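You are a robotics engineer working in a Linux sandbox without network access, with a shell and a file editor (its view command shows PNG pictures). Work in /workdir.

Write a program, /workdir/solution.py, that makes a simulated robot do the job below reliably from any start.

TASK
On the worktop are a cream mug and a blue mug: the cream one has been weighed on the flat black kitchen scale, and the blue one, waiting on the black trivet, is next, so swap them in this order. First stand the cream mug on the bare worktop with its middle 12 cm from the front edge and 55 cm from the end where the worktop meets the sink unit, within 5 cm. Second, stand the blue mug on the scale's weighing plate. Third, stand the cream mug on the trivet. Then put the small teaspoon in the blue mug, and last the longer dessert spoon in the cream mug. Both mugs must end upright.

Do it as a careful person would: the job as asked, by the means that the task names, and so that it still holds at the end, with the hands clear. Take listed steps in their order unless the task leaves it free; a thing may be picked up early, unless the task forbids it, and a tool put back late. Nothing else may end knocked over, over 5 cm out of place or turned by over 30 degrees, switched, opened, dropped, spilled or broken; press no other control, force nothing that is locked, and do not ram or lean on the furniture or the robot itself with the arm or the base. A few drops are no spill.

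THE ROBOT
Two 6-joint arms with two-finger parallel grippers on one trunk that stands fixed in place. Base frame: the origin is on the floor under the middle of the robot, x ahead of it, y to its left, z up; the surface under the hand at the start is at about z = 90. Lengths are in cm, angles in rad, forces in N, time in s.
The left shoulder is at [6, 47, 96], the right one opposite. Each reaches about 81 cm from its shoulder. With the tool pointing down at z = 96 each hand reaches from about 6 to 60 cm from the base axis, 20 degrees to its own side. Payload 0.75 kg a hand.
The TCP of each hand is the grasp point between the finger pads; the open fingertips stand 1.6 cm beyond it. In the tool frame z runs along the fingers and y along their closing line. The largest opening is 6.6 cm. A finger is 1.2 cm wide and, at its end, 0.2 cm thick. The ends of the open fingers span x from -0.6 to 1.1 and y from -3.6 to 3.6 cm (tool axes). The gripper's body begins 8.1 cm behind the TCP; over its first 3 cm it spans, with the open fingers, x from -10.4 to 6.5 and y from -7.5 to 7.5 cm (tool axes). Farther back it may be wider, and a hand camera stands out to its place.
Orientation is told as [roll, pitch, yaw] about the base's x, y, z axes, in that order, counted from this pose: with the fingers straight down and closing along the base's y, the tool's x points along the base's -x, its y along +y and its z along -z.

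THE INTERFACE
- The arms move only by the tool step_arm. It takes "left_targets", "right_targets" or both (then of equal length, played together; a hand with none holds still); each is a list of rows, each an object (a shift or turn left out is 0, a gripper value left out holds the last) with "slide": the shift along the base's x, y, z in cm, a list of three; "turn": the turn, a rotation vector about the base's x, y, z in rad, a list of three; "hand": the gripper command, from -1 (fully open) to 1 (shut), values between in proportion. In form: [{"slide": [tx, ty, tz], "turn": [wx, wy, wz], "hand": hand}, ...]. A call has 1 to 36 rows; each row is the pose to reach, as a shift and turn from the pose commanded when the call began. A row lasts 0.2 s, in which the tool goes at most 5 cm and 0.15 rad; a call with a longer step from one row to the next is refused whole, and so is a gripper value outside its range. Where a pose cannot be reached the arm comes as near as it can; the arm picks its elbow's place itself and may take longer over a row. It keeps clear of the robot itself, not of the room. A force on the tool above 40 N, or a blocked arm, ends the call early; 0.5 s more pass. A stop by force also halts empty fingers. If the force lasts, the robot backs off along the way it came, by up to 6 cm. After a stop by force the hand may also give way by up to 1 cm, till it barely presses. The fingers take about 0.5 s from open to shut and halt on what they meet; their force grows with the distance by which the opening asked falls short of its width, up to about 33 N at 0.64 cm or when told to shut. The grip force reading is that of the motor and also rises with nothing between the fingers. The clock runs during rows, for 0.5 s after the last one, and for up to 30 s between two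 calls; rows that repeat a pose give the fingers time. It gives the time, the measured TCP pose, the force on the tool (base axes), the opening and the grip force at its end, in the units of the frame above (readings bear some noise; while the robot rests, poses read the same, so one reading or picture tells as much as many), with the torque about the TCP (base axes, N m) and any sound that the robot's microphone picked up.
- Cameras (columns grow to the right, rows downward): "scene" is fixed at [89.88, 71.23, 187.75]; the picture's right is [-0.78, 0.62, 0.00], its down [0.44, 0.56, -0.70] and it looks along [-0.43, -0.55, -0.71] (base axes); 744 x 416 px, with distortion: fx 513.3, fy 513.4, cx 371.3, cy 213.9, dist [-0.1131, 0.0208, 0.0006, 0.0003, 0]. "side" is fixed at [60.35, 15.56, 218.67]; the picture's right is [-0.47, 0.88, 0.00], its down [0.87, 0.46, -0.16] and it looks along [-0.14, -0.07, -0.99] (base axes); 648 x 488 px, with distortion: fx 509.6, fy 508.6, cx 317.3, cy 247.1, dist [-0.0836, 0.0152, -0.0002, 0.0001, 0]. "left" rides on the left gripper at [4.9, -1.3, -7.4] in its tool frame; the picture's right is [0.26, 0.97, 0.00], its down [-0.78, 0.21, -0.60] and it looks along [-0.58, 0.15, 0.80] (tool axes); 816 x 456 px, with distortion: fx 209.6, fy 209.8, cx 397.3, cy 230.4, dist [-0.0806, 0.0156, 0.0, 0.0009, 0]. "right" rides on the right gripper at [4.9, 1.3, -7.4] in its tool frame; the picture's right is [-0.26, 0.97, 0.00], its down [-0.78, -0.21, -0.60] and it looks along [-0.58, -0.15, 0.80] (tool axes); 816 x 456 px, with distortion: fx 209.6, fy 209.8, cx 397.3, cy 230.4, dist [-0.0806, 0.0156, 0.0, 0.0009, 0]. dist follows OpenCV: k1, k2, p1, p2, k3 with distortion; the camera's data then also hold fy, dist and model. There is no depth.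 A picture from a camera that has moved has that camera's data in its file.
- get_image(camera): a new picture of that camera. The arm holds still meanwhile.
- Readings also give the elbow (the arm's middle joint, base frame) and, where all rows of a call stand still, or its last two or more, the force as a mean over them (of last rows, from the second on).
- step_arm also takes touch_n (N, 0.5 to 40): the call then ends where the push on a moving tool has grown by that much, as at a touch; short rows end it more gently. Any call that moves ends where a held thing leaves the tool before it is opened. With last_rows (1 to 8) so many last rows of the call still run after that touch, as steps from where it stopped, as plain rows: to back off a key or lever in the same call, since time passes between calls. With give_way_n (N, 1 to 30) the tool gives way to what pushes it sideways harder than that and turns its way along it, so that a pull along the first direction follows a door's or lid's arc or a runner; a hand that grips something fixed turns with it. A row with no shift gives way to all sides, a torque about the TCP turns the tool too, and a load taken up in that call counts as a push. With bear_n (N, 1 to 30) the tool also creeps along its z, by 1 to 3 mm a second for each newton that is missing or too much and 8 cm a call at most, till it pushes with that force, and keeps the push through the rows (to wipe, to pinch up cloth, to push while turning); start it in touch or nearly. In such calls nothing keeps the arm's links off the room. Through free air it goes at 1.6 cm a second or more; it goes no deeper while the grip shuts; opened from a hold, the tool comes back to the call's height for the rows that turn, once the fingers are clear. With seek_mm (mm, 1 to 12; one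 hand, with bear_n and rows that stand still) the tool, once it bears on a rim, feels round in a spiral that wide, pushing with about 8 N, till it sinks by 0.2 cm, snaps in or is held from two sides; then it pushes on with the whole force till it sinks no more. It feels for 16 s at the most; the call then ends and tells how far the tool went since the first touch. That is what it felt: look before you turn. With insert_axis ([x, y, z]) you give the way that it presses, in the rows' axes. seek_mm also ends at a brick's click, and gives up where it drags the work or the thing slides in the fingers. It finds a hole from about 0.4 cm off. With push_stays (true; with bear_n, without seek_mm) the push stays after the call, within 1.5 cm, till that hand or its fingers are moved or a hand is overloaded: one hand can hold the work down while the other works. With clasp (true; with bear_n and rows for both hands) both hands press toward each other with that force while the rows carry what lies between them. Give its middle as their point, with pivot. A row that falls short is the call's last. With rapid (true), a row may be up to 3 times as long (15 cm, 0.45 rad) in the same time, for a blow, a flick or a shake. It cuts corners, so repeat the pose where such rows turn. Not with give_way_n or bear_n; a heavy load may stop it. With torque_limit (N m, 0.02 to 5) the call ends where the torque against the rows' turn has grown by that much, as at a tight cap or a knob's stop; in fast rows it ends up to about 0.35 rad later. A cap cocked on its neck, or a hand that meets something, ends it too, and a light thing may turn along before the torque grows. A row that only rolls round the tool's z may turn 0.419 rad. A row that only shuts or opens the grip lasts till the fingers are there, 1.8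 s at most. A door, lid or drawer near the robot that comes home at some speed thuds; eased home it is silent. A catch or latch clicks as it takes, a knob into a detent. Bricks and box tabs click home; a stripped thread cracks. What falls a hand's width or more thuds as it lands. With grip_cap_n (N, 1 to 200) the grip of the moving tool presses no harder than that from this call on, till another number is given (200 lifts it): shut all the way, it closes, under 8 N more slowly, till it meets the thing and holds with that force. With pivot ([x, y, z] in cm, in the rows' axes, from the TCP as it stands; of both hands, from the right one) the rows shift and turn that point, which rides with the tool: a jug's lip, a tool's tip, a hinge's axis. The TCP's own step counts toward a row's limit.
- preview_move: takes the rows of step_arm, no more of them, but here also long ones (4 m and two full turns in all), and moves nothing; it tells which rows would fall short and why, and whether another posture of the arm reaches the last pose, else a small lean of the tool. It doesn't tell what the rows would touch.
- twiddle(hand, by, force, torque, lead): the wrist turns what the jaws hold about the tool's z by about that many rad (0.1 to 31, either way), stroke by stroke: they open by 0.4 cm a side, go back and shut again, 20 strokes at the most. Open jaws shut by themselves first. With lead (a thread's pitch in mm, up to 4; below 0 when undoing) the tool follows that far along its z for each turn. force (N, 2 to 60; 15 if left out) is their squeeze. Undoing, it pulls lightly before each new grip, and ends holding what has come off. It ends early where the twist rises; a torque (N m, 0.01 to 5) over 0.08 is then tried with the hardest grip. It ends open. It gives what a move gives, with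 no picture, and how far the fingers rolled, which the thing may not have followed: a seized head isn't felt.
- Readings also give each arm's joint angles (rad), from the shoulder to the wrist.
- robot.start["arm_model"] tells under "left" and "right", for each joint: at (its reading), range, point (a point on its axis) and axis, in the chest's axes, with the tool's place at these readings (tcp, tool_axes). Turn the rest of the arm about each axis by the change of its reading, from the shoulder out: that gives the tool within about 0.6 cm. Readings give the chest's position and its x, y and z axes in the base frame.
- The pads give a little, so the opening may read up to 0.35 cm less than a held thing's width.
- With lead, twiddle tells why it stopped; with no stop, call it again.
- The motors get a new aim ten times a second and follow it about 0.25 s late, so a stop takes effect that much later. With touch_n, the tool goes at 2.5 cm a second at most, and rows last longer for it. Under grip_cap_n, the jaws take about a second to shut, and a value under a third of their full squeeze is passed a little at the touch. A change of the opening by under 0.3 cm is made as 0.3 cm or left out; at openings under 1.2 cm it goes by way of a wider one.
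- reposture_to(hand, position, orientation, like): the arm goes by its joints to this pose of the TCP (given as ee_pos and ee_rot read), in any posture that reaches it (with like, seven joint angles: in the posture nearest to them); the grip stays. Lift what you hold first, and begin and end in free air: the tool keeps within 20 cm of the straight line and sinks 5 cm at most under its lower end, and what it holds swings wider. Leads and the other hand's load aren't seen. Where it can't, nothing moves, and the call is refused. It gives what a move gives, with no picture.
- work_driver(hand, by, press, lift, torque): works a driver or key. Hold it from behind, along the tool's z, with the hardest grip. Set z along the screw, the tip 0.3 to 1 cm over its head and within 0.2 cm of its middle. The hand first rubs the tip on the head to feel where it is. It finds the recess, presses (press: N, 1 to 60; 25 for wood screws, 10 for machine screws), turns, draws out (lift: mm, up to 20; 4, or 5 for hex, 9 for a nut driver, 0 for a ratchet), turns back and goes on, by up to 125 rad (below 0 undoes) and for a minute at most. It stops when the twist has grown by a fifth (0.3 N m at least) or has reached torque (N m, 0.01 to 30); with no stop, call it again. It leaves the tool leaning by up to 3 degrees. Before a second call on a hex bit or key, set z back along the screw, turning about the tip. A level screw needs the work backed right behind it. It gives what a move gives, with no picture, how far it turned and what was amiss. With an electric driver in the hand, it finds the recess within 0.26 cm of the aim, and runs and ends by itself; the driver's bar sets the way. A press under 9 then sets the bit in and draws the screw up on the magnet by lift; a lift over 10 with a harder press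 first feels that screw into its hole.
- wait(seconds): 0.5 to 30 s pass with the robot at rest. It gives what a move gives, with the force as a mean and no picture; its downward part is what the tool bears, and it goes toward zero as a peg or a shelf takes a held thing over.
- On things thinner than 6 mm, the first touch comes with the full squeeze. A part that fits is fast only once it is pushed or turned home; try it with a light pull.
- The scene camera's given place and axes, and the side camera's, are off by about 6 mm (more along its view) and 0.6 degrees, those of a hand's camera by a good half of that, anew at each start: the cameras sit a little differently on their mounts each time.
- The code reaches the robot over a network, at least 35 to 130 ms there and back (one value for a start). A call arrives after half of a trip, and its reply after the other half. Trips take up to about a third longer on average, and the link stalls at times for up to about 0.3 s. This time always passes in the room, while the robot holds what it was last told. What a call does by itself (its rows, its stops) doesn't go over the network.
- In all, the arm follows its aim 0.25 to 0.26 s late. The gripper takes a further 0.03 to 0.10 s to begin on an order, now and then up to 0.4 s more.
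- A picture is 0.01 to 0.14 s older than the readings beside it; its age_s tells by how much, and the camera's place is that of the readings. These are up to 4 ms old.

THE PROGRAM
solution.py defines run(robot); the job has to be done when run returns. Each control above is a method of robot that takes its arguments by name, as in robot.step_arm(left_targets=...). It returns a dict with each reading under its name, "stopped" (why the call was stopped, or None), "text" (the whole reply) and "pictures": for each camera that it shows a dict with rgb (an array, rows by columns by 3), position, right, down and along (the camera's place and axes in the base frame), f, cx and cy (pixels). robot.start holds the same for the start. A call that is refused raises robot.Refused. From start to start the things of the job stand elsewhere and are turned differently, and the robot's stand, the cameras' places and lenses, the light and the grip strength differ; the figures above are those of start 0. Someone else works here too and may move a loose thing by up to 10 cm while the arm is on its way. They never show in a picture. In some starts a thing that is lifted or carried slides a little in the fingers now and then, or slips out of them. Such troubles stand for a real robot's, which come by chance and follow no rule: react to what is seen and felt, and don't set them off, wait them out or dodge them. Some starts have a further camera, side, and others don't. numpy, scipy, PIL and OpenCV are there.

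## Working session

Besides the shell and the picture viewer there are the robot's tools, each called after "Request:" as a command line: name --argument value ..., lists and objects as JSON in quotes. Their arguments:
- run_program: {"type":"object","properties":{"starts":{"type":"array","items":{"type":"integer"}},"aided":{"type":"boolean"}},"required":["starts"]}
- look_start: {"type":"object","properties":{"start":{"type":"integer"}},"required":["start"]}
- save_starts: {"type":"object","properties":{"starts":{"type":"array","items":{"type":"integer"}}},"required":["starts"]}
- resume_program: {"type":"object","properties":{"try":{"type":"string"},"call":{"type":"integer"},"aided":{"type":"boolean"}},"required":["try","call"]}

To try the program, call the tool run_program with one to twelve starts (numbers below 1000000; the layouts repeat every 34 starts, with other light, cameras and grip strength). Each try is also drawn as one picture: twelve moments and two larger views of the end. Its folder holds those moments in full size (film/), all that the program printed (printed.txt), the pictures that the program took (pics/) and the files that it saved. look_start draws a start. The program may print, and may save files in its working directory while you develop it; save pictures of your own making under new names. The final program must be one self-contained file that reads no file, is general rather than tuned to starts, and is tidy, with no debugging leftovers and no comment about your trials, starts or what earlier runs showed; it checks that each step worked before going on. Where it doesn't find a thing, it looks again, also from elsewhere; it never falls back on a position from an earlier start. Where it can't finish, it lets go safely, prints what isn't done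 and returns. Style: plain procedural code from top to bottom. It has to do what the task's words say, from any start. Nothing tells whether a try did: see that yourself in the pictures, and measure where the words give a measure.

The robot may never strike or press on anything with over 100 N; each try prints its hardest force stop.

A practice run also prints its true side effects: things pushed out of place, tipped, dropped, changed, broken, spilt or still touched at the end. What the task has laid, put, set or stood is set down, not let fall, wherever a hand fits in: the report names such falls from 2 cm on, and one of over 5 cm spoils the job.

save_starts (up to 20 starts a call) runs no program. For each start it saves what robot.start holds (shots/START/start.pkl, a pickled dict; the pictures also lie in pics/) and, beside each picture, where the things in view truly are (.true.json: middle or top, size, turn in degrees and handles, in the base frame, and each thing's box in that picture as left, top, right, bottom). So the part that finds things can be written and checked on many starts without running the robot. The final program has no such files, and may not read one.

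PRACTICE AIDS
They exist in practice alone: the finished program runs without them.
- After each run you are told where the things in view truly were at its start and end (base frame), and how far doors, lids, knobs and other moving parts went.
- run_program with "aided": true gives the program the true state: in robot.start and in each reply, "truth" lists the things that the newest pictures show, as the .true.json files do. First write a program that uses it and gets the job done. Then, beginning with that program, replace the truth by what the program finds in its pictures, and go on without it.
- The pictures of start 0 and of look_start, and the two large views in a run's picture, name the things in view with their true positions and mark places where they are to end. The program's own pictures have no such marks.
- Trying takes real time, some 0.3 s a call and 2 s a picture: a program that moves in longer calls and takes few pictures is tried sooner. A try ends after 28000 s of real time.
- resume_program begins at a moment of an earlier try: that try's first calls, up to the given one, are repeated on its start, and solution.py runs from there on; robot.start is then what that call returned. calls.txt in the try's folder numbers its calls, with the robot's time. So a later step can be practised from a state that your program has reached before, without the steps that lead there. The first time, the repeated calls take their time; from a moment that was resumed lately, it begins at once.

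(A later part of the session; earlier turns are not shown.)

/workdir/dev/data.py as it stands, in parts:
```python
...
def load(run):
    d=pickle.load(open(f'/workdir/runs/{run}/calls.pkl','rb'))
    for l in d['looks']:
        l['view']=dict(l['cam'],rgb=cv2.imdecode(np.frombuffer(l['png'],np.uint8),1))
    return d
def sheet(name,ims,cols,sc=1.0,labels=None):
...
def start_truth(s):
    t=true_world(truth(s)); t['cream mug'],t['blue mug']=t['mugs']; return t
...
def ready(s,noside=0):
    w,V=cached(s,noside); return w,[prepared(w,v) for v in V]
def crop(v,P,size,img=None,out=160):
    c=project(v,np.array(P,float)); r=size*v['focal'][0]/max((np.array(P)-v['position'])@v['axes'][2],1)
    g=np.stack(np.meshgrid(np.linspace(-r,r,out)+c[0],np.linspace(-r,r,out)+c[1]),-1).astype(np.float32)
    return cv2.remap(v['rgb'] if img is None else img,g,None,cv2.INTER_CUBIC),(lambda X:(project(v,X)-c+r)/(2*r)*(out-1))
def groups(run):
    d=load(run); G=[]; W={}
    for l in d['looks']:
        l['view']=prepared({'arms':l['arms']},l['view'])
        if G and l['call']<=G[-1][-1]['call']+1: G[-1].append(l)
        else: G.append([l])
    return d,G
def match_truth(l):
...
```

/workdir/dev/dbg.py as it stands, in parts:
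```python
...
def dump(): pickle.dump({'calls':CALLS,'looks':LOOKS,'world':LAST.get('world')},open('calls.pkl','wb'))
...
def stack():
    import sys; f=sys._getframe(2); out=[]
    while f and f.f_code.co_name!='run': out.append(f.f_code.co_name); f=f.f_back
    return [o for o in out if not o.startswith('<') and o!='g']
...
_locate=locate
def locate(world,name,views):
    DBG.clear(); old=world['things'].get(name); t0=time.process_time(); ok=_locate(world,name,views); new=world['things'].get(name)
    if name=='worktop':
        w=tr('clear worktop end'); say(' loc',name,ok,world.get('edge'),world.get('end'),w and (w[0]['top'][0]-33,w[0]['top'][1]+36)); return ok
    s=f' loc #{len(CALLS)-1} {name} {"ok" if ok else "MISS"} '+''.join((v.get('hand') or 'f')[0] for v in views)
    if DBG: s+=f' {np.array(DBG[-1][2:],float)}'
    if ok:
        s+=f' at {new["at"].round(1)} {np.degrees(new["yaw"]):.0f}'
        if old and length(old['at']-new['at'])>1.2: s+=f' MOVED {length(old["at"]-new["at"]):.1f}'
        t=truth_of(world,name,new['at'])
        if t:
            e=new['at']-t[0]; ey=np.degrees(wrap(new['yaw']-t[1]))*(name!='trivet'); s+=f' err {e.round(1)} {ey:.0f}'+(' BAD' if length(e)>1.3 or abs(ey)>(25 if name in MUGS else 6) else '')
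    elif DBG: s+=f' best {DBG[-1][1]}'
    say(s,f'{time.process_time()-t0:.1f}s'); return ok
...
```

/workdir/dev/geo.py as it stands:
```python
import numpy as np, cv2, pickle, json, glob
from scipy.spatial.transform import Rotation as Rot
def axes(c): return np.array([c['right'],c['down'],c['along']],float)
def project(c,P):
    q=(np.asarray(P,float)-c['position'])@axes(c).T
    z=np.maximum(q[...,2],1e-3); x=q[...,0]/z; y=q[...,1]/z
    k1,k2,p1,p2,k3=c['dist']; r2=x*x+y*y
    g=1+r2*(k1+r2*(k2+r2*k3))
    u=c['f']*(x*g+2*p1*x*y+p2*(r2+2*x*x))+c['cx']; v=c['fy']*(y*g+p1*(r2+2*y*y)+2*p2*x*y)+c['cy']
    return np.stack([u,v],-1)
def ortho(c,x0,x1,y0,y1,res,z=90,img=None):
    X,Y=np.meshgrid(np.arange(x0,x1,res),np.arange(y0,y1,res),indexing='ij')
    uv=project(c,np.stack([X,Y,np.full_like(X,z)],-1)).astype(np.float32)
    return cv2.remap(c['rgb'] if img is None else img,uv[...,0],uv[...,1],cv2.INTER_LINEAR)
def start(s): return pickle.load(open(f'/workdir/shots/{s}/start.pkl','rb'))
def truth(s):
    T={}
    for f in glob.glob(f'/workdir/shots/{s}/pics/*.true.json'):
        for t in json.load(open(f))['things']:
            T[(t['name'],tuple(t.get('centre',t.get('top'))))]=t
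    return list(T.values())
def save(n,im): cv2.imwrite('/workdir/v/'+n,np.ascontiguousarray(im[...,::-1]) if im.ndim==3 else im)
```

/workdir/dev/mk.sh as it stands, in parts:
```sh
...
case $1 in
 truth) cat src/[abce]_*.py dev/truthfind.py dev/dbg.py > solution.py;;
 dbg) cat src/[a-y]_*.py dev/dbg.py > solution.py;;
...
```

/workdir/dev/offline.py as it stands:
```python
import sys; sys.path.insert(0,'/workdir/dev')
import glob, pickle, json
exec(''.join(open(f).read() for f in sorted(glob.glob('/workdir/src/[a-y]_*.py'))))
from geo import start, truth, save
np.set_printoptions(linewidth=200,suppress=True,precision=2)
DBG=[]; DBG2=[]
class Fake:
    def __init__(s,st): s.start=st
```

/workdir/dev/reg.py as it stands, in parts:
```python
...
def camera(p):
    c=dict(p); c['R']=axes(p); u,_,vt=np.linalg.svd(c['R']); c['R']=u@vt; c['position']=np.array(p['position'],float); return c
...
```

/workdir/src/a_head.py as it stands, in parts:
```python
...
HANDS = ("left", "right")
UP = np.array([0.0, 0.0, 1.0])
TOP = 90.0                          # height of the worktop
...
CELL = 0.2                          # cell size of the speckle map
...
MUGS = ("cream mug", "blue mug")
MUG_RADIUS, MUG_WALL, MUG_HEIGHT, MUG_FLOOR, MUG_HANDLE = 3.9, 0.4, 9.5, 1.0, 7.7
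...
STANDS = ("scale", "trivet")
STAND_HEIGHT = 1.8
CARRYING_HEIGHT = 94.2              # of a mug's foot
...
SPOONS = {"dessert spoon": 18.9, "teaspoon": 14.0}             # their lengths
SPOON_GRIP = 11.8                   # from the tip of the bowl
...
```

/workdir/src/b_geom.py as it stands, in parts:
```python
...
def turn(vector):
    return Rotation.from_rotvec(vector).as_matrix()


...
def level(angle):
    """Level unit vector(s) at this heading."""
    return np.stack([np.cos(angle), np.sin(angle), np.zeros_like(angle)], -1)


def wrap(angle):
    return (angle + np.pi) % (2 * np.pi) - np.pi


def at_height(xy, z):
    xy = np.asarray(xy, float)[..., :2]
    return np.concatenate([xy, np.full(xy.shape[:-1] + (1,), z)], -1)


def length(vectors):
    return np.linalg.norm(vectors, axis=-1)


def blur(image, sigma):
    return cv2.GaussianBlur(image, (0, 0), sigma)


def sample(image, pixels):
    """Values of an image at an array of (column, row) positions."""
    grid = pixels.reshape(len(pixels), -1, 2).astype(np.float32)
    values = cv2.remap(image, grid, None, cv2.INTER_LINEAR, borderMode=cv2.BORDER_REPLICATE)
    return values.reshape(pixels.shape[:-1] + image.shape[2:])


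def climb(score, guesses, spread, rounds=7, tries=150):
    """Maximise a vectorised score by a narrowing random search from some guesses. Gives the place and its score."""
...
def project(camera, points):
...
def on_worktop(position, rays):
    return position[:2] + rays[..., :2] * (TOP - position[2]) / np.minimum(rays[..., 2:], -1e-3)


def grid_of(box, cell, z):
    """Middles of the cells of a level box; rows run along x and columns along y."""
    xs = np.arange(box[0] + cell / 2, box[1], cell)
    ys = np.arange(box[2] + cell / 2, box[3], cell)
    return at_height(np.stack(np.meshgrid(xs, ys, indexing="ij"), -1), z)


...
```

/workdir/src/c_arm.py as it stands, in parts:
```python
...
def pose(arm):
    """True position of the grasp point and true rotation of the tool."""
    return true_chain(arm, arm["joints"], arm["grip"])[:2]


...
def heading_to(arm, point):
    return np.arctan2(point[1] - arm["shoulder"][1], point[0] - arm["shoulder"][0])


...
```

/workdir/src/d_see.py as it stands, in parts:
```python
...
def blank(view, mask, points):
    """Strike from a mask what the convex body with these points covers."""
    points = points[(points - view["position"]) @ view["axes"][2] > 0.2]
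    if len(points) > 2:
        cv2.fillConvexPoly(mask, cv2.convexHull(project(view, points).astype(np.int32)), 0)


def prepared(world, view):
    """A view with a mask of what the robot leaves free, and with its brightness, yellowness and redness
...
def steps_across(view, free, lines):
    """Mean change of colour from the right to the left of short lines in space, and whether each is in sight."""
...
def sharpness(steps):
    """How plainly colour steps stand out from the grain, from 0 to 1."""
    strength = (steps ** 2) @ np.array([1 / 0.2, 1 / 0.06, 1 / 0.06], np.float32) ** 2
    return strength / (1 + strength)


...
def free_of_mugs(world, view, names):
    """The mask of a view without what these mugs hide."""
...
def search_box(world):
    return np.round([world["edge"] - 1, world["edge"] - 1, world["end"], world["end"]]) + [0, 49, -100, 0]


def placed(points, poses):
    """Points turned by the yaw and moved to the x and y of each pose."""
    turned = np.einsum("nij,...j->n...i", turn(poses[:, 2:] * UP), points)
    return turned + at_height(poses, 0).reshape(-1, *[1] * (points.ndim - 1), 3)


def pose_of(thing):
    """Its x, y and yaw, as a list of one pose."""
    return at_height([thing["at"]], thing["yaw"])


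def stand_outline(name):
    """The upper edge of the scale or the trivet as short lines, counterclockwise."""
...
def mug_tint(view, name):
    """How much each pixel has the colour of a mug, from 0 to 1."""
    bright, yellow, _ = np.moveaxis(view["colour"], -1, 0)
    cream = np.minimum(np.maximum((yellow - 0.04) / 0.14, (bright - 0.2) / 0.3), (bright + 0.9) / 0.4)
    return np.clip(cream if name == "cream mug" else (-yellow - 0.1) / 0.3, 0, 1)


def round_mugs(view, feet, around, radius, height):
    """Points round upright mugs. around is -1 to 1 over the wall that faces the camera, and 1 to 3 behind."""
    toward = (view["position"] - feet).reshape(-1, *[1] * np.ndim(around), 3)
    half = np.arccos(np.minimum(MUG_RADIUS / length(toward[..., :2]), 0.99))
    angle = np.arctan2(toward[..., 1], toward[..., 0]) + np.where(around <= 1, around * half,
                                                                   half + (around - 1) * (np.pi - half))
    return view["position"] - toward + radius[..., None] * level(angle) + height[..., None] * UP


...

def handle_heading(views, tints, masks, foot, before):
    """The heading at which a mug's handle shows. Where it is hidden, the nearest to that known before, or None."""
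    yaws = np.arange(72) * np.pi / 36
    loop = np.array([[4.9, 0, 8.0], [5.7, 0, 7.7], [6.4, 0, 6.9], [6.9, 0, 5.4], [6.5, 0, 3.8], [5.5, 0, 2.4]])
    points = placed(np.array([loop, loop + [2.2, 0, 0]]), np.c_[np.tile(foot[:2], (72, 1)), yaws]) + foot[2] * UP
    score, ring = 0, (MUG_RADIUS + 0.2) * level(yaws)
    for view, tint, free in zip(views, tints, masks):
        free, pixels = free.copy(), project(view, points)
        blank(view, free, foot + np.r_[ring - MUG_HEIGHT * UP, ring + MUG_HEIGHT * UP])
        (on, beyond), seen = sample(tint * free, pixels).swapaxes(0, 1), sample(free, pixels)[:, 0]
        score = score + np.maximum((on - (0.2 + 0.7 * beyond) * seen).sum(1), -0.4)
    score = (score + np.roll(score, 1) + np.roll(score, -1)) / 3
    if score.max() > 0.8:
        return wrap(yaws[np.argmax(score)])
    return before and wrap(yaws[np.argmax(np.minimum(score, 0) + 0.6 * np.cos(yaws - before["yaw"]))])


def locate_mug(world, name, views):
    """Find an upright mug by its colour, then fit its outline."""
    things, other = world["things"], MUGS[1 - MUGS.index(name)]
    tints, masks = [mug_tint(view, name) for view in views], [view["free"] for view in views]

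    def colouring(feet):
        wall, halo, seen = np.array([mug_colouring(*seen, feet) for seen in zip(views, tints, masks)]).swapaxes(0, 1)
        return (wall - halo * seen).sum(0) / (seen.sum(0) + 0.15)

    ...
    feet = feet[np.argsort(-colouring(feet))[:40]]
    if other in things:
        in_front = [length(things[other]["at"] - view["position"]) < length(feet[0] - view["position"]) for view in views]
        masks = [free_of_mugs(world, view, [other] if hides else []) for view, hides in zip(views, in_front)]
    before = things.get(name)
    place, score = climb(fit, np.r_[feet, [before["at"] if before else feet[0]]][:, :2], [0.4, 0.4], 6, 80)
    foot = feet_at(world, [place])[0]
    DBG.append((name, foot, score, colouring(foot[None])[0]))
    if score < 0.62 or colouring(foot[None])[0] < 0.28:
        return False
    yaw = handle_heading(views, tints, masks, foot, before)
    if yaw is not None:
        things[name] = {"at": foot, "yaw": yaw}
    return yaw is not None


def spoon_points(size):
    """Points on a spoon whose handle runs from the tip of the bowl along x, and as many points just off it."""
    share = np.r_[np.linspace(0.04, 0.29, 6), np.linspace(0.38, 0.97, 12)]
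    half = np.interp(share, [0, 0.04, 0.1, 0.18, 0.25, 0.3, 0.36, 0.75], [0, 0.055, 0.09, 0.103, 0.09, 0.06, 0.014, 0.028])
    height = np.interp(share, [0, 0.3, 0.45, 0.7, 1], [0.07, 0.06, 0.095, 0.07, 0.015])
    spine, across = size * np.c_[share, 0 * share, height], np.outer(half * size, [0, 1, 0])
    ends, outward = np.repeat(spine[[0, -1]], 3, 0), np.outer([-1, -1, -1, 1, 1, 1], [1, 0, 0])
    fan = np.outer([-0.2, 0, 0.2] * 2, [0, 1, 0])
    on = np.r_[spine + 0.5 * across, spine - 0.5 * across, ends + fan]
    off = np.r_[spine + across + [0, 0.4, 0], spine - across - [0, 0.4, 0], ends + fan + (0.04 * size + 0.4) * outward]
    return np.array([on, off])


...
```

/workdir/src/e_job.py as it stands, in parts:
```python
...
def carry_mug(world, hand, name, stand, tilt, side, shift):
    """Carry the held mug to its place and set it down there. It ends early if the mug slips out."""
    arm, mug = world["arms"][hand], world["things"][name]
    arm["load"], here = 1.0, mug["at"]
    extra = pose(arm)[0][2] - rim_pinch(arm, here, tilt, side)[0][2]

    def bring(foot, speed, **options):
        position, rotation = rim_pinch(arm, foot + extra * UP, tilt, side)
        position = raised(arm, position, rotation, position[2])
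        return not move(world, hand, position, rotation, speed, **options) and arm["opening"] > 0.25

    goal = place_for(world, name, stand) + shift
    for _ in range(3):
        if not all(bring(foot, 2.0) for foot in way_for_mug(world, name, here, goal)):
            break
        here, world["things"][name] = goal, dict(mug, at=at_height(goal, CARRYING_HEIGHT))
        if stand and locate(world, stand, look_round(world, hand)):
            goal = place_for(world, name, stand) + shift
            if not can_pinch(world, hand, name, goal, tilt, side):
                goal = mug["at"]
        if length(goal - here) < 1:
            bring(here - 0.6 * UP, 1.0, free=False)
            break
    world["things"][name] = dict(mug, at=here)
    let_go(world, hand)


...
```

View /workdir/v/a.png

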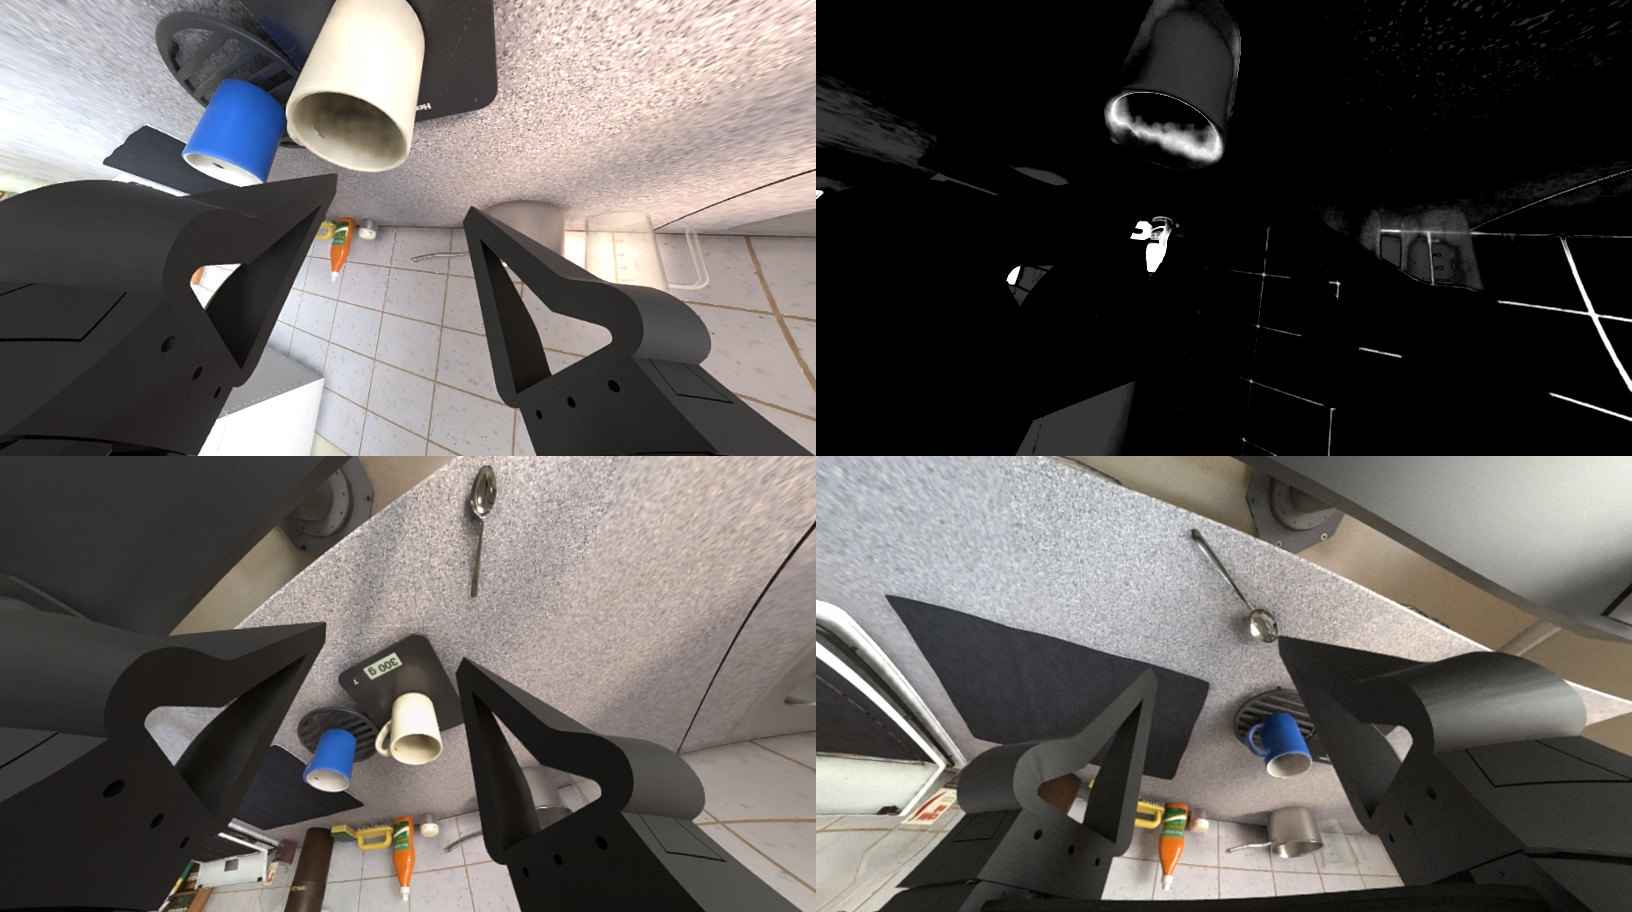

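```bash
cd /workdir/dev && cat >> data.py <<'E'
def aided_runs():
    return [r for r in sorted(os.listdir('/workdir/runs')) if r>='008' and os.path.exists(f'/workdir/runs/{r}/calls.pkl') and r not in('008_start1','008_start2') and '  T ' in open(f'/workdir/runs/{r}/log.txt').read()]
E
cat > t_tint.py <<'E'
from data import *
import matplotlib; 
E
python -c "import matplotlib" 2>&1 | tail -1
cat > t_tint.py <<'E'
from data import *
R=[]
def one(v,T,tag):
    foot=T['cream mug']['at']
    around, height = np.meshgrid(np.linspace(-0.7, 0.7, 4), [1.2, 3.5, 6, 8.3])
    wall = project(v, round_mugs(v, foot[None], around.ravel(), np.array(MUG_RADIUS), height.ravel()))
    free=free_of_mugs({'things':T},v,['blue mug']) if length(T['blue mug']['at']-v['position'])<length(foot-v['position']) else v['free']
    s=sample(free,wall)[0]>0.5; tw=v['position']-foot-MUG_HEIGHT*UP
    if s.sum()<8 or length(tw[:2])/length(tw)<0.35: return
    c=np.median(sample(v['colour'],wall)[0][s],0)
    px=project(v,grid_of((T['edge']+2,T['edge']+40,-30,35),1.0,TOP)); f=free_of_mugs({'things':T},v,MUGS)
    w=sample(blur(v['colour'],2),px)[sample(f,px)>0.5]; w=w[w[:,0]>-0.5]
    if len(w)<20: return
    R.append([*tag,*c,*np.percentile(w,95,axis=0),np.percentile(w[:,1]-w[:,2],95),np.percentile(w[:,1]-2*w[:,2],95)])
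for s in range(60):
    w,V=ready(s); T=start_truth(s)
    for k,v in enumerate(V): one(v,T,(s,'hand' in v))
for run in aided_runs():
    d=load(run); T0=match_truth(d['looks'][0])
    for l in d['looks'][4:90]:
        T=dict(T0,**match_truth(l))
        if l['name'] in HANDS and len(T['mugs'])==2: one(prepared({'arms':l['arms']},l['view']),T,(int(run.split('start')[1]),2))
R=np.array(R,float); np.save('/tmp/tint.npy',R)
for k in range(3):
    X=R[R[:,1]==k]; X=np.c_[X[:,2:5],X[:,3]-X[:,4],X[:,3]-2*X[:,4],X[:,5:]]
    print(k,len(X)); print(np.percentile(X,[0,3,10,50,90,100],axis=0))
E
OMP_NUM_THREADS=1 python t_tint.py
```

```text
ModuleNotFoundError: No module named 'matplotlib'
0 65
[[-0.42  0.06 -0.03  0.07  0.05  0.04  0.01  0.    0.    0.01]
 [-0.33  0.08 -0.01  0.08  0.06  0.07  0.02  0.    0.01  0.01]
 [-0.27  0.11  0.01  0.1   0.08  0.09  0.02  0.01  0.01  0.01]
 [ 0.11  0.14  0.02  0.12  0.09  0.16  0.03  0.02  0.02  0.02]
 [ 0.38  0.18  0.05  0.14  0.12  0.34  0.05  0.03  0.03  0.03]
 [ 0.56  0.22  0.06  0.17  0.14  0.39  0.11  0.09  0.05  0.11]]
1 6
[[-0.25  0.04 -0.01  0.05  0.05  0.05  0.02  0.    0.    0.  ]
 [-0.22  0.04 -0.01  0.05  0.05  0.05  0.02  0.    0.01  0.01]
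 [-0.14  0.06 -0.    0.06  0.06  0.06  0.02  0.    0.01  0.01]
 [ 0.16  0.11  0.02  0.09  0.08  0.08  0.03  0.01  0.02  0.02]
 [ 0.23  0.17  0.03  0.14  0.11  0.13  0.03  0.02  0.03  0.03]
 [ 0.26  0.17  0.03  0.14  0.11  0.15  0.04  0.02  0.03  0.03]]
2 218
[[-0.25 -0.06 -0.08 -0.   -0.01 -0.03 -0.02 -0.   -0.04 -0.02]
 [-0.14 -0.01 -0.05  0.02  0.02  0.05  0.    0.   -0.03 -0.02]
 [-0.02  0.02 -0.04  0.04  0.05  0.08  0.01  0.   -0.01 -0.01]
 [ 0.24  0.1   0.    0.1   0.09  0.14  0.02  0.01  0.01  0.02]
 [ 0.46  0.16  0.03  0.13  0.13  0.27  0.05  0.03  0.04  0.06]
 [ 0.66  0.19  0.05  0.16  0.16  0.49  0.08  0.07  0.12  0.19]]
```

```bash
cd /workdir && grep -l "165 err" runs/011*/log.txt; cat > dev/v3.py <<'E'
from data import *
ims=[]
for run,cs in(('011_start7',(50,51,52)),('011_start9',(26,27,28))):
  d=load(run)
  for l in d['looks']:
    if l['call'] in cs:
        v=prepared({'arms':l['arms']},l['view']); P=l['things']['cream mug']['at']+5*UP
        ims+=[crop(v,P,14,out=200)[0],crop(v,P,14,img=(mug_tint(v,'cream mug')*200+55)*v['free'],out=200)[0].clip(0,255)]
sheet('a.png',ims,6)
E
cd dev; python v3.py
```

```text
runs/011_start7/log.txt
```

View /workdir/v/a.png

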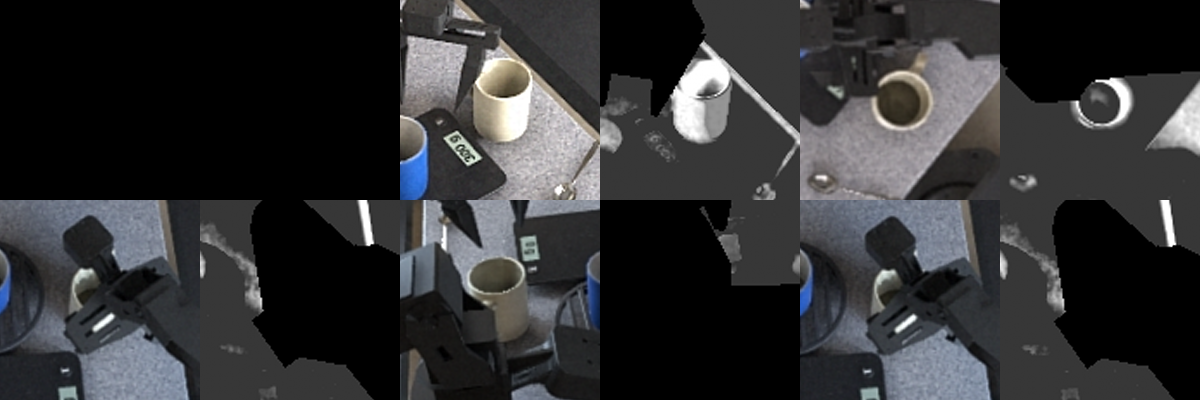

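```bash
cd /workdir && cat > dev/ed.py <<'E'
def sub(f,a,b,n=1):
    f='/workdir/'+f; s=open(f).read(); assert s.count(a)>=1,(f,a); s=s.replace(a,b) if n==0 else s.replace(a,b,n); open(f,'w').write(s)
def between(f,a,b,new):
    f='/workdir/'+f; s=open(f).read(); i=s.index(a); j=s.index(b,i) if b else len(s); open(f,'w').write(s[:i]+new+s[j:])
H,B,C,D,J,G='src/a_head.py','src/b_geom.py','src/c_arm.py','src/d_see.py','src/e_job.py','dev/dbg.py'
E
cd dev && python - <<'E'
from ed import *
between(D,'    bright, yellow, _ = np.moveaxis','def round_mugs','''    bright, yellow, red = np.moveaxis(view["colour"], -1, 0)
    cream = np.minimum(np.maximum((yellow - red - 0.015) / 0.11, (bright - 0.15) / 0.3), (bright + 0.9) / 0.4)
    return np.clip(cream if name == "cream mug" else (-yellow - 0.1) / 0.3, 0, 1)


''')
sub(D,'def handle_heading(views,','def handle_heading(world, views,')
sub(D,'yaw = handle_heading(views,','yaw = handle_heading(world, views,')
between(D,'        (on, beyond), seen = sample(tint * free','def locate_mug','''        behind = on_worktop(view["position"], points[:, 0] - view["position"])
        seen = sample(free, pixels)[:, 0] * (behind[..., 0] > world["edge"] + 1)
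        on, beyond = sample(tint * free, pixels).swapaxes(0, 1)
        score = score + np.maximum(((on - 0.2 - 0.7 * beyond) * seen).sum(1), -0.4)
    score = (score + np.roll(score, 1) + np.roll(score, -1)) / 3
    if before is None:
        return wrap(yaws[np.argmax(score)]) if score.max() > 0.8 else None
    return wrap(yaws[np.argmax(score + 0.5 * np.cos(yaws - before["yaw"]))])


''')
sub(J,'''        here, world["things"][name] = goal, dict(mug, at=at_height(goal, CARRYING_HEIGHT))
''','''        here, yaw = goal, mug["yaw"] + heading_to(arm, goal) - heading_to(arm, mug["at"])
        world["things"][name] = {"at": at_height(here, CARRYING_HEIGHT), "yaw": yaw}
''')
sub(J,'world["things"][name] = dict(mug, at=here)','world["things"][name] = dict(world["things"][name], at=here)')
E
cat > t_mug.py <<'E'
import sys,time,copy
from data import *
from multiprocessing import Pool
cv2.setNumThreads(1)
def one(run):
    d,G=groups(run); T0=match_truth(G[0][0]); out=[]
    for g in G[1:60]:
      l=g[-1]; T=match_truth(l); where=l['where'][0] if l['where'][0]!='look_round' else l['where'][1]
      if where in('look_at','pinch_handle','carry_mug','put_spoon','survey') or len(l['things'])<4: continue
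      for noside in (0,1):
        ls=[l for l in g if not(noside and l['name']=='side')][-3:]
        if noside and len(ls)==len(g): continue
        w={'edge':T0['edge'],'end':T0['end'],'things':copy.deepcopy(l['things'])}; V=[x['view'] for x in ls]
        names=MUGS
        if where=='pinch_rim': names=[min([n for n in MUGS if n in T],key=lambda n:length(T[n]['at']+12*UP-pose(l['arms'][l['name']])[0]-5*pose(l['arms'][l['name']])[1][:,2]))]
        for n in names:
            if n not in T: continue
            DBG.clear(); ok=locate_mug(w,n,V); r=DBG[-1]
            e=length(r[1][:2]-T[n]['at'][:2])
            w2=dict(w,things=copy.deepcopy(w['things'])); DBG.clear()
            okf=locate_mug(w2,n,[dict(v,free=free_of_mugs({'things':T},v,[n])) for v in V]); f=DBG[-1]
            out.append((int(run.split('start')[1]),l['call'],where=='pinch_rim',noside,n==MUGS[1],ok,e,np.degrees(wrap(w['things'][n]['yaw']-T[n]['yaw'])),r[2],r[3],okf,f[2],f[3]))
    return out
runs=sys.argv[1:] or aided_runs()
with Pool(2) as p: R=np.array(sum(p.map(one,runs,1),[]),float)
np.save('/tmp/mug.npy',R)
for hov in(0,1):
  for blue in(0,1):
    X=R[(R[:,2]==hov)&(R[:,4]==blue)]; K=X[X[:,6]<1.2]
    print('hover',hov,'blue',blue,len(X),'ok',X[:,5].sum(),'wrong',((X[:,6]>1.2)&(X[:,5]>0)).sum(),'false',X[:,10].sum(),'score',np.percentile(K[:,8],[0,5,50]),'col',np.percentile(K[:,9],[0,5,50]),'false score',np.sort(X[:,11])[-3:],'col',X[np.argsort(X[:,11])[-3:],12])
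print(R[(R[:,5]>0)&((R[:,6]>1.2)|(abs(R[:,7])>25))][:12])
E
time OMP_NUM_THREADS=1 python t_mug.py
```

```text
hover 0 blue 0 307 ok 296.0 wrong 0 false 3.0 score [0.71 0.86 1.01] col [0.24 0.43 0.71] false score [0.72 0.73 0.75] col [0.07 0.08 0.06]
hover 0 blue 1 307 ok 307.0 wrong 0 false 36.0 score [0.89 1.02 1.15] col [0.42 0.69 0.81] false score [0.96 0.97 0.98] col [0.51 0.49 0.53]
hover 1 blue 0 41 ok 40.0 wrong 0 false 0.0 score [0.78 0.81 0.91] col [0.21 0.53 0.65] false score [0.51 0.54 0.58] col [0.19 0.   0.37]
hover 1 blue 1 26 ok 26.0 wrong 0 false 0.0 score [0.95 1.   1.06] col [0.65 0.66 0.75] false score [0.47 0.54 0.57] col [0.12 0.   0.  ]
[[  1.    31.     0.     1.     0.     1.     0.44 -68.     0.89   0.6    0.     0.6    0.  ]
 [  1.    59.     0.     0.     0.     1.     0.5  -53.     0.86   0.54   0.     0.39   0.4 ]
 [ 15.    32.     0.     1.     0.     1.     0.41 160.     0.94   0.73   0.     0.48   0.36]
 [ 20.    32.     0.     1.     0.     1.     0.29 161.     0.95   0.79   0.     0.5    0.35]
 [ 20.    59.     0.     1.     0.     1.     0.36  31.     0.88   0.65   0.     0.44   0.3 ]
 [  7.    54.     0.     1.     0.     1.     0.17 -92.     0.83   0.66   0.     0.53   0.29]]
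real	2m15.279s
user	4m0.939s
sys	0m9.947s
```

```bash
cd /workdir/dev && cat > v3.py <<'E'
from data import *
R=np.load('/tmp/mug.npy'); print(R[R[:,10]>0][:,[0,1,3,4,11,12]][::4])
ims=[]
for run,c in(('009_start1',31),('009_start15',32),('011_start20',32),('011_start7',54)):
  d=load(run)
  for l in d['looks']:
    if c-1<=l['call']<=c and l['name']!='side':
        v=prepared({'arms':l['arms']},l['view']); T=match_truth(l); P=T['cream mug']['at']+5*UP
        print(run,l['name'],np.degrees(l['things']['cream mug']['yaw']),np.degrees(T['cream mug']['yaw']))
        ims+=[crop(v,P,14,out=200)[0],crop(v,P,14,img=(mug_tint(v,'cream mug')*200+55)*v['free'],out=200)[0].clip(0,255)]
sheet('a.png',ims,8)
E
python v3.py
```

```text
[[ 12.    29.     0.     1.     0.92   0.37]
 [  2.    55.     0.     1.     0.77   0.36]
 [  2.    86.     1.     1.     0.77   0.37]
 [  2.   118.     1.     1.     0.76   0.37]
 [  3.     6.     0.     1.     0.98   0.53]
 [  3.    28.     0.     1.     0.93   0.47]
 [  3.    50.     1.     1.     0.89   0.45]
 [  3.    94.     0.     1.     0.95   0.5 ]
 [  3.   138.     0.     1.     0.93   0.47]
 [  3.   161.     1.     1.     0.86   0.42]]
009_start1 scene -107.0 -107.0
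009_start15 scene -100.0 -100.0
011_start20 scene -104.99999999999999 -106.0
011_start7 scene 165.00000000000003 -78.0
```

View /workdir/v/a.png

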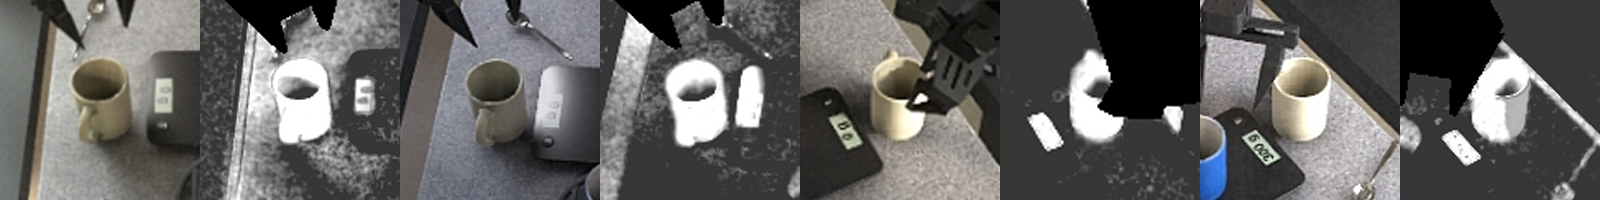

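```bash
cd /workdir/dev && python - <<'E'
from ed import *
sub(D,'''np.maximum((yellow - red - 0.015) / 0.11, (bright - 0.15) / 0.3), (bright + 0.9) / 0.4)''','''np.maximum((yellow - np.clip(red, -0.03, 0) - 0.04) / 0.13, (bright - 0.2) / 0.3),
                       (bright + 0.9) / 0.4)''')
between(D,'    if before is None:\n        return wrap(yaws','def locate_mug','''    liking = np.cos(yaws - before["yaw"]) if before else 0
    if score.max() > 0.8:
        return wrap(yaws[np.argmax(score + 0.4 * liking)])
    return before and wrap(yaws[np.argmax(np.minimum(score, 0) + 1.5 * liking)])


''')
E
cat > v3.py <<'E'
from data import *
import copy
d,G=groups('011_start3'); T0=match_truth(G[0][0]); ims=[]
for g in G:
    l=g[-1]
    if l['call']==6:
        T=match_truth(l); w={'edge':T0['edge'],'end':T0['end'],'things':copy.deepcopy(l['things'])}
        V=[dict(x['view'],free=free_of_mugs({'things':T},x['view'],['blue mug'])) for x in g[-3:]]
        print(locate_mug(w,'blue mug',V),DBG[-1],T['blue mug'])
        for v in V:
            P=DBG[-1][1]+5*UP; ims+=[crop(v,P,14,out=200)[0],crop(v,P,14,img=(mug_tint(v,'blue mug')*200+55)*v['free'],out=200)[0].clip(0,255)]
sheet('a.png',ims,8)
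E
python v3.py
```

```text
True ('blue mug', array([ 54.51, -12.94,  91.8 ]), np.float64(0.975740496126906), np.float64(0.5314931368035476)) {'at': array([ 55.  , -13.55,  91.8 ]), 'yaw': np.float64(-1.5707963267948966), 'tilt': 0}
```

View /workdir/v/a.png

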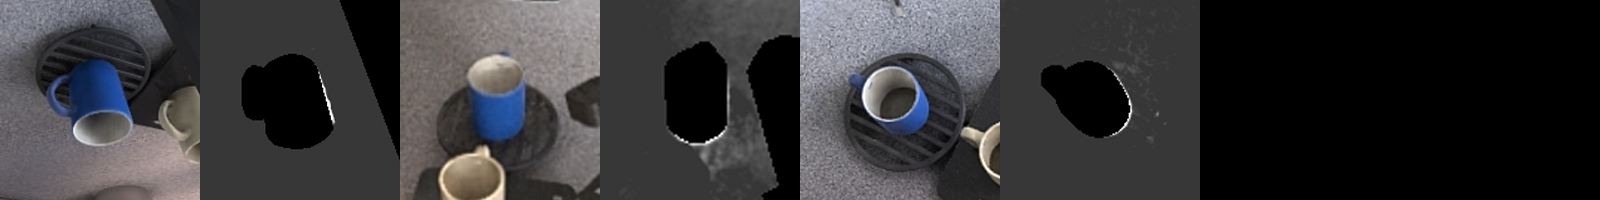

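```bash
cd /workdir/dev && python - <<'E'
from ed import *
sub(D,'if score < 0.62 or colouring(foot[None])[0] < 0.28:','if score < 0.64 or colouring(foot[None])[0] < 0.17:')
between(D,'def spoon_points(','def locate(','''def spoon_shape(along, aside, beyond=0.0):
    """Points of a spoon of unit length whose handle runs from the tip of the bowl along x.

    aside is 0 on its spine and 1 or -1 on its outline; beyond lies farther out by that much.
    """
    half = np.interp(along, [0, 0.015, 0.04, 0.1, 0.18, 0.25, 0.3, 0.36, 0.75],
                     [0, 0.034, 0.055, 0.09, 0.103, 0.09, 0.06, 0.014, 0.028])
    height = np.interp(along, [0, 0.3, 0.45, 0.7, 1], [0.07, 0.06, 0.095, 0.07, 0.015])
    return np.stack([along, aside * (half + beyond), height], -1)


def laid(shape, ends):
    """The points of a shape for spoons that lie between these ends: x and y of the tip, x and y of the other end."""
    along = at_height(ends[:, 2:] - ends[:, :2], 0)
    axes = np.stack([along, np.cross(UP, along), np.outer(length(along), UP)], 1)
    return np.einsum("nij,...i->n...j", axes, shape) + at_height(ends, TOP).reshape(-1, *[1] * (shape.ndim - 1), 3)


def oddness(world, view, free):
    """Maps, 1 cm over the worktop, of how much it differs from its surroundings (0 to 1), and where it is bare."""
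    grid = grid_of(search_box(world), CELL / 2, TOP + 1)
    pixels = project(view, grid)
    colour = cv2.resize(sample(view["colour"], pixels), None, fx=0.5, fy=0.5, interpolation=cv2.INTER_AREA)[..., :2]
    dark = cv2.dilate(cv2.erode((colour[..., 0] < -0.7).astype(np.uint8), np.ones((23, 23))), np.ones((29, 29)))
    rays = grid[::2, ::2] - view["position"]
    bare = (sample(free, pixels[::2, ::2]) * (dark == 0) * (length(rays) < 56)
            * (on_worktop(view["position"], rays)[..., 0] > world["edge"] + 0.5)).astype(np.float32)
    colour, weight = blur(colour, 0.7), bare
    for reach in np.array([4, 2.5, 2]) / CELL:
        ground = blur(colour * weight[..., None], reach) / (blur(weight, reach)[..., None] + 1e-4)
        strength = length((colour - ground) / np.float32([0.28, 0.04])) ** 2
        weight = bare / (1 + strength) ** 3
    return np.dstack([bare * strength / (1 + strength), bare])


def best_spoon(world, view, free):
    """The ends of the plainest spoon in a hand's view, and how plain it is."""
    chart, corner = oddness(world, view, free), search_box(world)[::2]
    along = np.r_[np.linspace(0.04, 0.29, 6), np.linspace(0.38, 0.97, 12)]
    tips = np.array([[x, y, z] for x, z in ((0.04, 0.07), (0.97, 0.02)) for y in (-0.014, 0, 0.014)])
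    pairs = np.array([np.r_[spoon_shape(along, 0.5), spoon_shape(along, -0.5), tips],
                      np.r_[spoon_shape(along, 1, 0.025), spoon_shape(along, -1, 0.025), tips * [1.15, 1, 1] - [0.075, 0, 0]]])
    along = np.r_[np.linspace(0, 0.32, 24), np.linspace(0.37, 0.99, 36)].reshape(10, 6)
    outline = np.r_[spoon_shape(along, 1), spoon_shape(along, -1)]

    def contrast(ends):
        cells = (on_worktop(view["position"] - UP, laid(pairs, ends) - view["position"]) - corner) / CELL - 0.5
        (on, on_bare), (off, off_bare) = sample(chart, cells[..., ::-1]).transpose(1, 3, 0, 2)
        return (on * off_bare - off * on_bare).mean(1)

    def edges(ends):
        steps, seen = steps_across(view, free, laid(outline, ends))
        return (sharpness(EG * steps) * seen).mean(1)

    blobs = blur(chart[..., 0], 0.8 / CELL)[::4, ::4]
    peaks = np.column_stack(np.unravel_index(np.argsort(-blobs, axis=None)[:50], blobs.shape))
    ways = np.concatenate([size * level(np.arange(0, 6.28, 0.06))[:, :2] for size in SPOONS.values()])
    bowls = (4 * peaks + 0.5) * CELL + corner
    ends = (np.tile(bowls, 2)[:, None] + np.c_[-0.17 * ways, 0.83 * ways]).reshape(-1, 4)
    best, score = climb(lambda ends: contrast(ends) + EW * edges(ends), ends[np.argsort(-contrast(ends))[:30]], [0.6] * 4, 8, 150)
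    DBG.append(("spoon", best, score, contrast(best[None])[0], edges(best[None])[0], length(best[2:] - best[:2])))
    return best, score


def locate_spoon(world, name, views):
    """Find a spoon that lies on the worktop near a hand's camera. Its length tells it from the other."""
    things = world["things"]
    for view in (view for view in views if "hand" in view):
        free = free_of_mugs(world, view, MUGS)
        for stand in STANDS:
            rim = placed(stand_outline(stand).reshape(-1, 3) * 1.04, pose_of(things[stand]))[0]
            blank(view, free, np.r_[rim + TOP * UP, rim + (TOP + STAND_HEIGHT) * UP])
        for _ in SPOONS:
            ends, score = best_spoon(world, view, free)
            way = ends[2:] - ends[:2]
            if score < TH:
                break
            if abs(length(way) - SPOONS[name]) < 2:
                tip = ends[:2] + way * 0.3 * (1 - SPOONS[name] / length(way))
                things[name] = {"at": at_height(tip, TOP), "yaw": np.arctan2(way[1], way[0])}
                return True
            along = np.linspace(-0.05, 1.1, 20)
            blank(view, free, laid(np.r_[spoon_shape(along, 1, 0.05), spoon_shape(along, -1, 0.05)], ends[None])[0])
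    return False


''')
E
cat > sp_data.py <<'E'
from data import *
S=[]
def add(v,T,tag):
    sp={k:T[k] for k in SPOONS if k in T and T[k]['tilt']<8 and T[k]['at'][2]<90.3}
    w={'edge':T['edge'],'end':T['end'],'things':{k:T[k] for k in MUGS+STANDS}}
    vis={}
    for k,s in sp.items():
        P=s['at']+np.outer(np.linspace(0,1,12)*SPOONS[k],level(s['yaw']))+UP
        vis[k]=(sample(free_of_mugs(w,v,MUGS),project(v,P)[None]).mean(),length(P.mean(0)-v['position']))
    S.append(dict(tag=tag,png=cv2.imencode('.png',v['rgb'])[1].tobytes(),view={k:x for k,x in v.items() if k not in('rgb','colour','free')},arms=ARMS,world=w,spoons=sp,vis=vis))
for s in range(60):
    w,V=ready(s); T=start_truth(s); ARMS=w['arms']
    for v in V[-2:]: add(v,T,(s,0))
for run in aided_runs():
    d=load(run); T=match_truth(d['looks'][0]); n=0; seen=set()
    for l in d['looks'][4:]:
        T.update(match_truth(l)); ARMS=l['arms']
        if l['name'] in HANDS and min(a['opening'] for a in ARMS.values())>6:
            key=(l['name'],*np.round(l['view']['position']/3))
            if key in seen or pose(ARMS[l['name']])[1][2,2]>-0.93 or l['where'][0]=='pinch_rim': continue
            if l['where'][0]=='look_round' and l['where'][1]!='find': continue
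            seen.add(key); add(prepared({'arms':ARMS},l['view']),T,(int(run.split('start')[1]),l['call']))
pickle.dump(S,open('/workdir/cache/spoons.pkl','wb')); print(len(S))
E
cat > t_spoon.py <<'E'
from data import *
import offline,time
from multiprocessing import Pool
cv2.setNumThreads(1)
offline.EG,offline.EW,offline.TH=eval(os.environ.get('P','0.7,0.7,0.3'))
S=pickle.load(open('/workdir/cache/spoons.pkl','rb'))
def view_of(s): return prepared({'arms':s['arms']},dict(s['view'],rgb=cv2.imdecode(np.frombuffer(s['png'],np.uint8),1)))
def one(i):
    s=S[i]; v=view_of(s); SPOONS_=dict(SPOONS); DBG.clear(); old=offline.TH; offline.TH=0
    class No(dict):
        def __getitem__(s,k): return 99 if k=='x' else dict.__getitem__(s,k)
    offline.SPOONS=No(SPOONS_); locate_spoon(s['world'],'x',[v]); offline.SPOONS=SPOONS_; offline.TH=old
    out=[]; got=set()
    for _,b,sc,c,e,L in DBG:
        way=b[2:]-b[:2]; k=min(SPOONS,key=lambda k:abs(SPOONS[k]-L)); row=[i,*s['tag'],0,sc,c,e,L,0,0,0,0,0]
        for n,t in s['spoons'].items():
            mid=t['at'][:2]+SPOONS[n]/2*level(t['yaw'])[:2]
            if length((b[:2]+b[2:])/2-mid)<7:
                g=b[:2]+way*0.3*(1-SPOONS[n]/L)+way/L*SPOON_GRIP
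                er=at_height(g-(t['at']+SPOON_GRIP*level(t['yaw']))[:2],0)@turn(UP*t['yaw']); dy=np.degrees(wrap(np.arctan2(way[1],way[0])-t['yaw']))
                row[3]=1 if abs(dy)<10 else 0.5; row[7]=L-SPOONS[n] if abs(dy)<10 else L; row[8:]=[er[0],er[1],dy,*s['vis'][n]]; got.add(n)
        out.append(row)
    for n in set(s['spoons'])-got:
        if s['vis'][n][0]>0.9 and s['vis'][n][1]<48: out.append([i,*s['tag'],-1,0,0,0,0,0,0,0,*s['vis'][n]])
    return out
if __name__=='__main__':
    t=time.time()
    with Pool(2) as p: R=np.array(sum(p.map(one,range(len(S)),4),[]))
    np.save('/tmp/sp.npy',R); print(round(time.time()-t),'s   i start call ok score contrast edges dL along across yaw vis dist')
    K=R[(R[:,3]==1)&(R[:,11]>0.9)]
    for lo,hi in((0,25),(25,40),(40,48),(48,60)):
        X=K[(K[:,12]>lo)&(K[:,12]<=hi)]
        if len(X): print(lo,hi,len(X),'score',np.percentile(X[:,4],[0,10,50]),'dL',np.percentile(X[:,7],[0,10,50,90,100]),'al',np.abs(X[:,8]).max().round(2),'ac',np.percentile(np.abs(X[:,9]),[50,90,100]))
    F=R[(R[:,3]==0)|(R[:,3]==0.5)]; print('false',len(F)); print(F[np.argsort(-F[:,4])[:4]])
    print('wrong size'); X=R[(R[:,3]==1)&(abs(R[:,7])>2)]; print(len(X)); print(X[np.argsort(-X[:,4])[:4]])
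    print('missed',(R[:,3]==-1).sum(),R[R[:,3]==-1][:,[0,12]][:6].tolist())
E
export OMP_NUM_THREADS=1; python sp_data.py && python t_spoon.py
```

```text
186
69 s   i start call ok score contrast edges dL along across yaw vis dist
25 40 71 score [0.2  0.75 0.96] dL [-5.4  -0.67  0.02  0.25  0.98] al 3.01 ac [0.21 0.39 4.35]
40 48 45 score [0.41 0.7  0.94] dL [-1.34 -0.43  0.03  0.26  0.64] al 1.48 ac [0.25 0.44 0.65]
48 60 13 score [0.71 0.83 0.93] dL [-0.92 -0.87 -0.05  0.2   0.24] al 0.6 ac [0.17 0.42 0.44]
false 195
[[  69.     34.      0.      0.5     1.02    0.62    0.58   12.44   -2.58    0.82  170.02    0.83   42.38]
 [ 185.      9.    123.      0.5     0.99    0.5     0.71   12.21   -3.65    0.21 -177.94    0.75   12.45]
 [  53.     26.      0.      0.5     0.98    0.62    0.51   13.06   -2.89   -0.31 -172.85    0.87   37.51]
 [ 125.      0.    123.      0.5     0.96    0.58    0.54   12.31   -3.13    0.1  -178.74    0.75   11.94]]
wrong size
11
[[143.     2.   123.     1.     0.9    0.43   0.66  -5.93   0.38  -0.22  -0.2    0.75  13.34]
 [147.     5.   160.     1.     0.82   0.42   0.56  -2.87   0.18   0.18   1.38   0.75  12.27]
 [136.    15.   120.     1.     0.76   0.41   0.5   -2.99   2.47  -0.32   1.32   0.67  11.64]
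 [ 76.    38.     0.     1.     0.76   0.32   0.63  -5.84  -1.83   0.36   0.78   0.67  54.94]]
missed 0 []
```

```bash
cd /workdir/dev && cat > v4.py <<'E'
from t_spoon import *
ims=[];lab=[]
for i in map(int,sys.argv[1:]):
    s=S[i]; v=view_of(s); r=one(i)
    for (_,b,sc,c,e,L),row in zip(list(DBG),r):
        if row[3]==1 and abs(row[7])<2 and abs(row[9])<1: continue
        if sc<0.3 and row[3]==0: continue
        im,f=crop(v,at_height((b[:2]+b[2:])/2,TOP+1),13,out=260); im=im.copy()
        al=np.linspace(0,1,40); P=laid(np.r_[spoon_shape(al,1,0.02),spoon_shape(al[::-1],-1,0.02)],b[None])[0]
        for p in f(P): cv2.circle(im,tuple(int(x) for x in p),1,(255,0,0),-1)
        ims.append(im); lab.append(f'{i} {sc:.2f} L{L:.1f}')
sheet('a.png',ims[:12],6,labels=lab)
E
python - <<'E'
import numpy as np
np.set_printoptions(linewidth=200,suppress=True,precision=2)
R=np.load('/tmp/sp.npy'); F=R[(R[:,3]==0)]; print(F[np.argsort(-F[:,4])[:6],:8]); F=R[(R[:,3]==0.5)&(R[:,12]>20)]; print(F[np.argsort(-F[:,4])[:8]]); print(R[(R[:,3]==1)&(R[:,11]>0.9)&(R[:,4]<0.62)])
E
```

```text
[[179.     9.     2.     0.     0.83   0.47   0.52  11.72]
 [182.     9.    89.     0.     0.83   0.44   0.56  10.31]
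 [175.     7.    91.     0.     0.82   0.46   0.52  10.45]
 [160.    20.   157.     0.     0.82   0.43   0.55  11.55]
 [122.     0.    85.     0.     0.8    0.42   0.54  11.28]
 [165.    20.   239.     0.     0.78   0.39   0.56  11.51]]
[[  69.     34.      0.      0.5     1.02    0.62    0.58   12.44   -2.58    0.82  170.02    0.83   42.38]
 [  53.     26.      0.      0.5     0.98    0.62    0.51   13.06   -2.89   -0.31 -172.85    0.87   37.51]
 [ 105.     52.      0.      0.5     0.95    0.63    0.46   13.52   -3.13   -0.37 -174.29    0.75   36.21]
 [   1.      0.      0.      0.5     0.93    0.59    0.5    12.17   -2.52    0.87  169.92    0.75   42.14]
 [  19.      9.      0.      0.5     0.85    0.43    0.6    11.05   -3.86    0.94  174.38    0.77   42.52]
 [  91.     45.      0.      0.5     0.83    0.6     0.33   12.52   -2.44   -0.04 -177.24    0.92   42.88]
 [  23.     11.      0.      0.5     0.77    0.53    0.35   12.22   -2.2    -0.11 -175.75    0.92   43.05]
 [  37.     18.      0.      0.5     0.75    0.54    0.31   13.31   -3.11   -0.63 -174.32    0.75   36.31]]
[[ 15.     7.     0.     1.     0.6    0.33   0.38  -0.89  -0.04   0.04   2.11   0.92  45.76]
 [ 87.    43.     0.     1.     0.25   0.17   0.11  -5.4   -1.55   4.35   5.32   1.    35.04]
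 [106.    53.     0.     1.     0.61   0.35   0.38  -0.27   0.08  -0.29  -1.69   1.    41.46]
 [107.    53.     0.     1.     0.2    0.16   0.06  -1.81  -2.57  -2.33   0.03   1.    38.69]
 [110.    55.     0.     1.     0.41   0.26   0.22  -0.59   0.36  -0.33   8.85   0.92  46.52]
 [114.    57.     0.     1.     0.4    0.18   0.31   0.98  -3.01  -0.28  -7.26   1.    36.78]
 [171.     3.    21.     1.     0.58   0.26   0.45   0.04   0.4   -0.23  -1.52   0.92  29.32]]
```

```bash
cd /workdir/dev && OMP_NUM_THREADS=1 python v4.py 179 182 175 160 122 69 53 91 87 107 114 110
```

```text
(no output)
```

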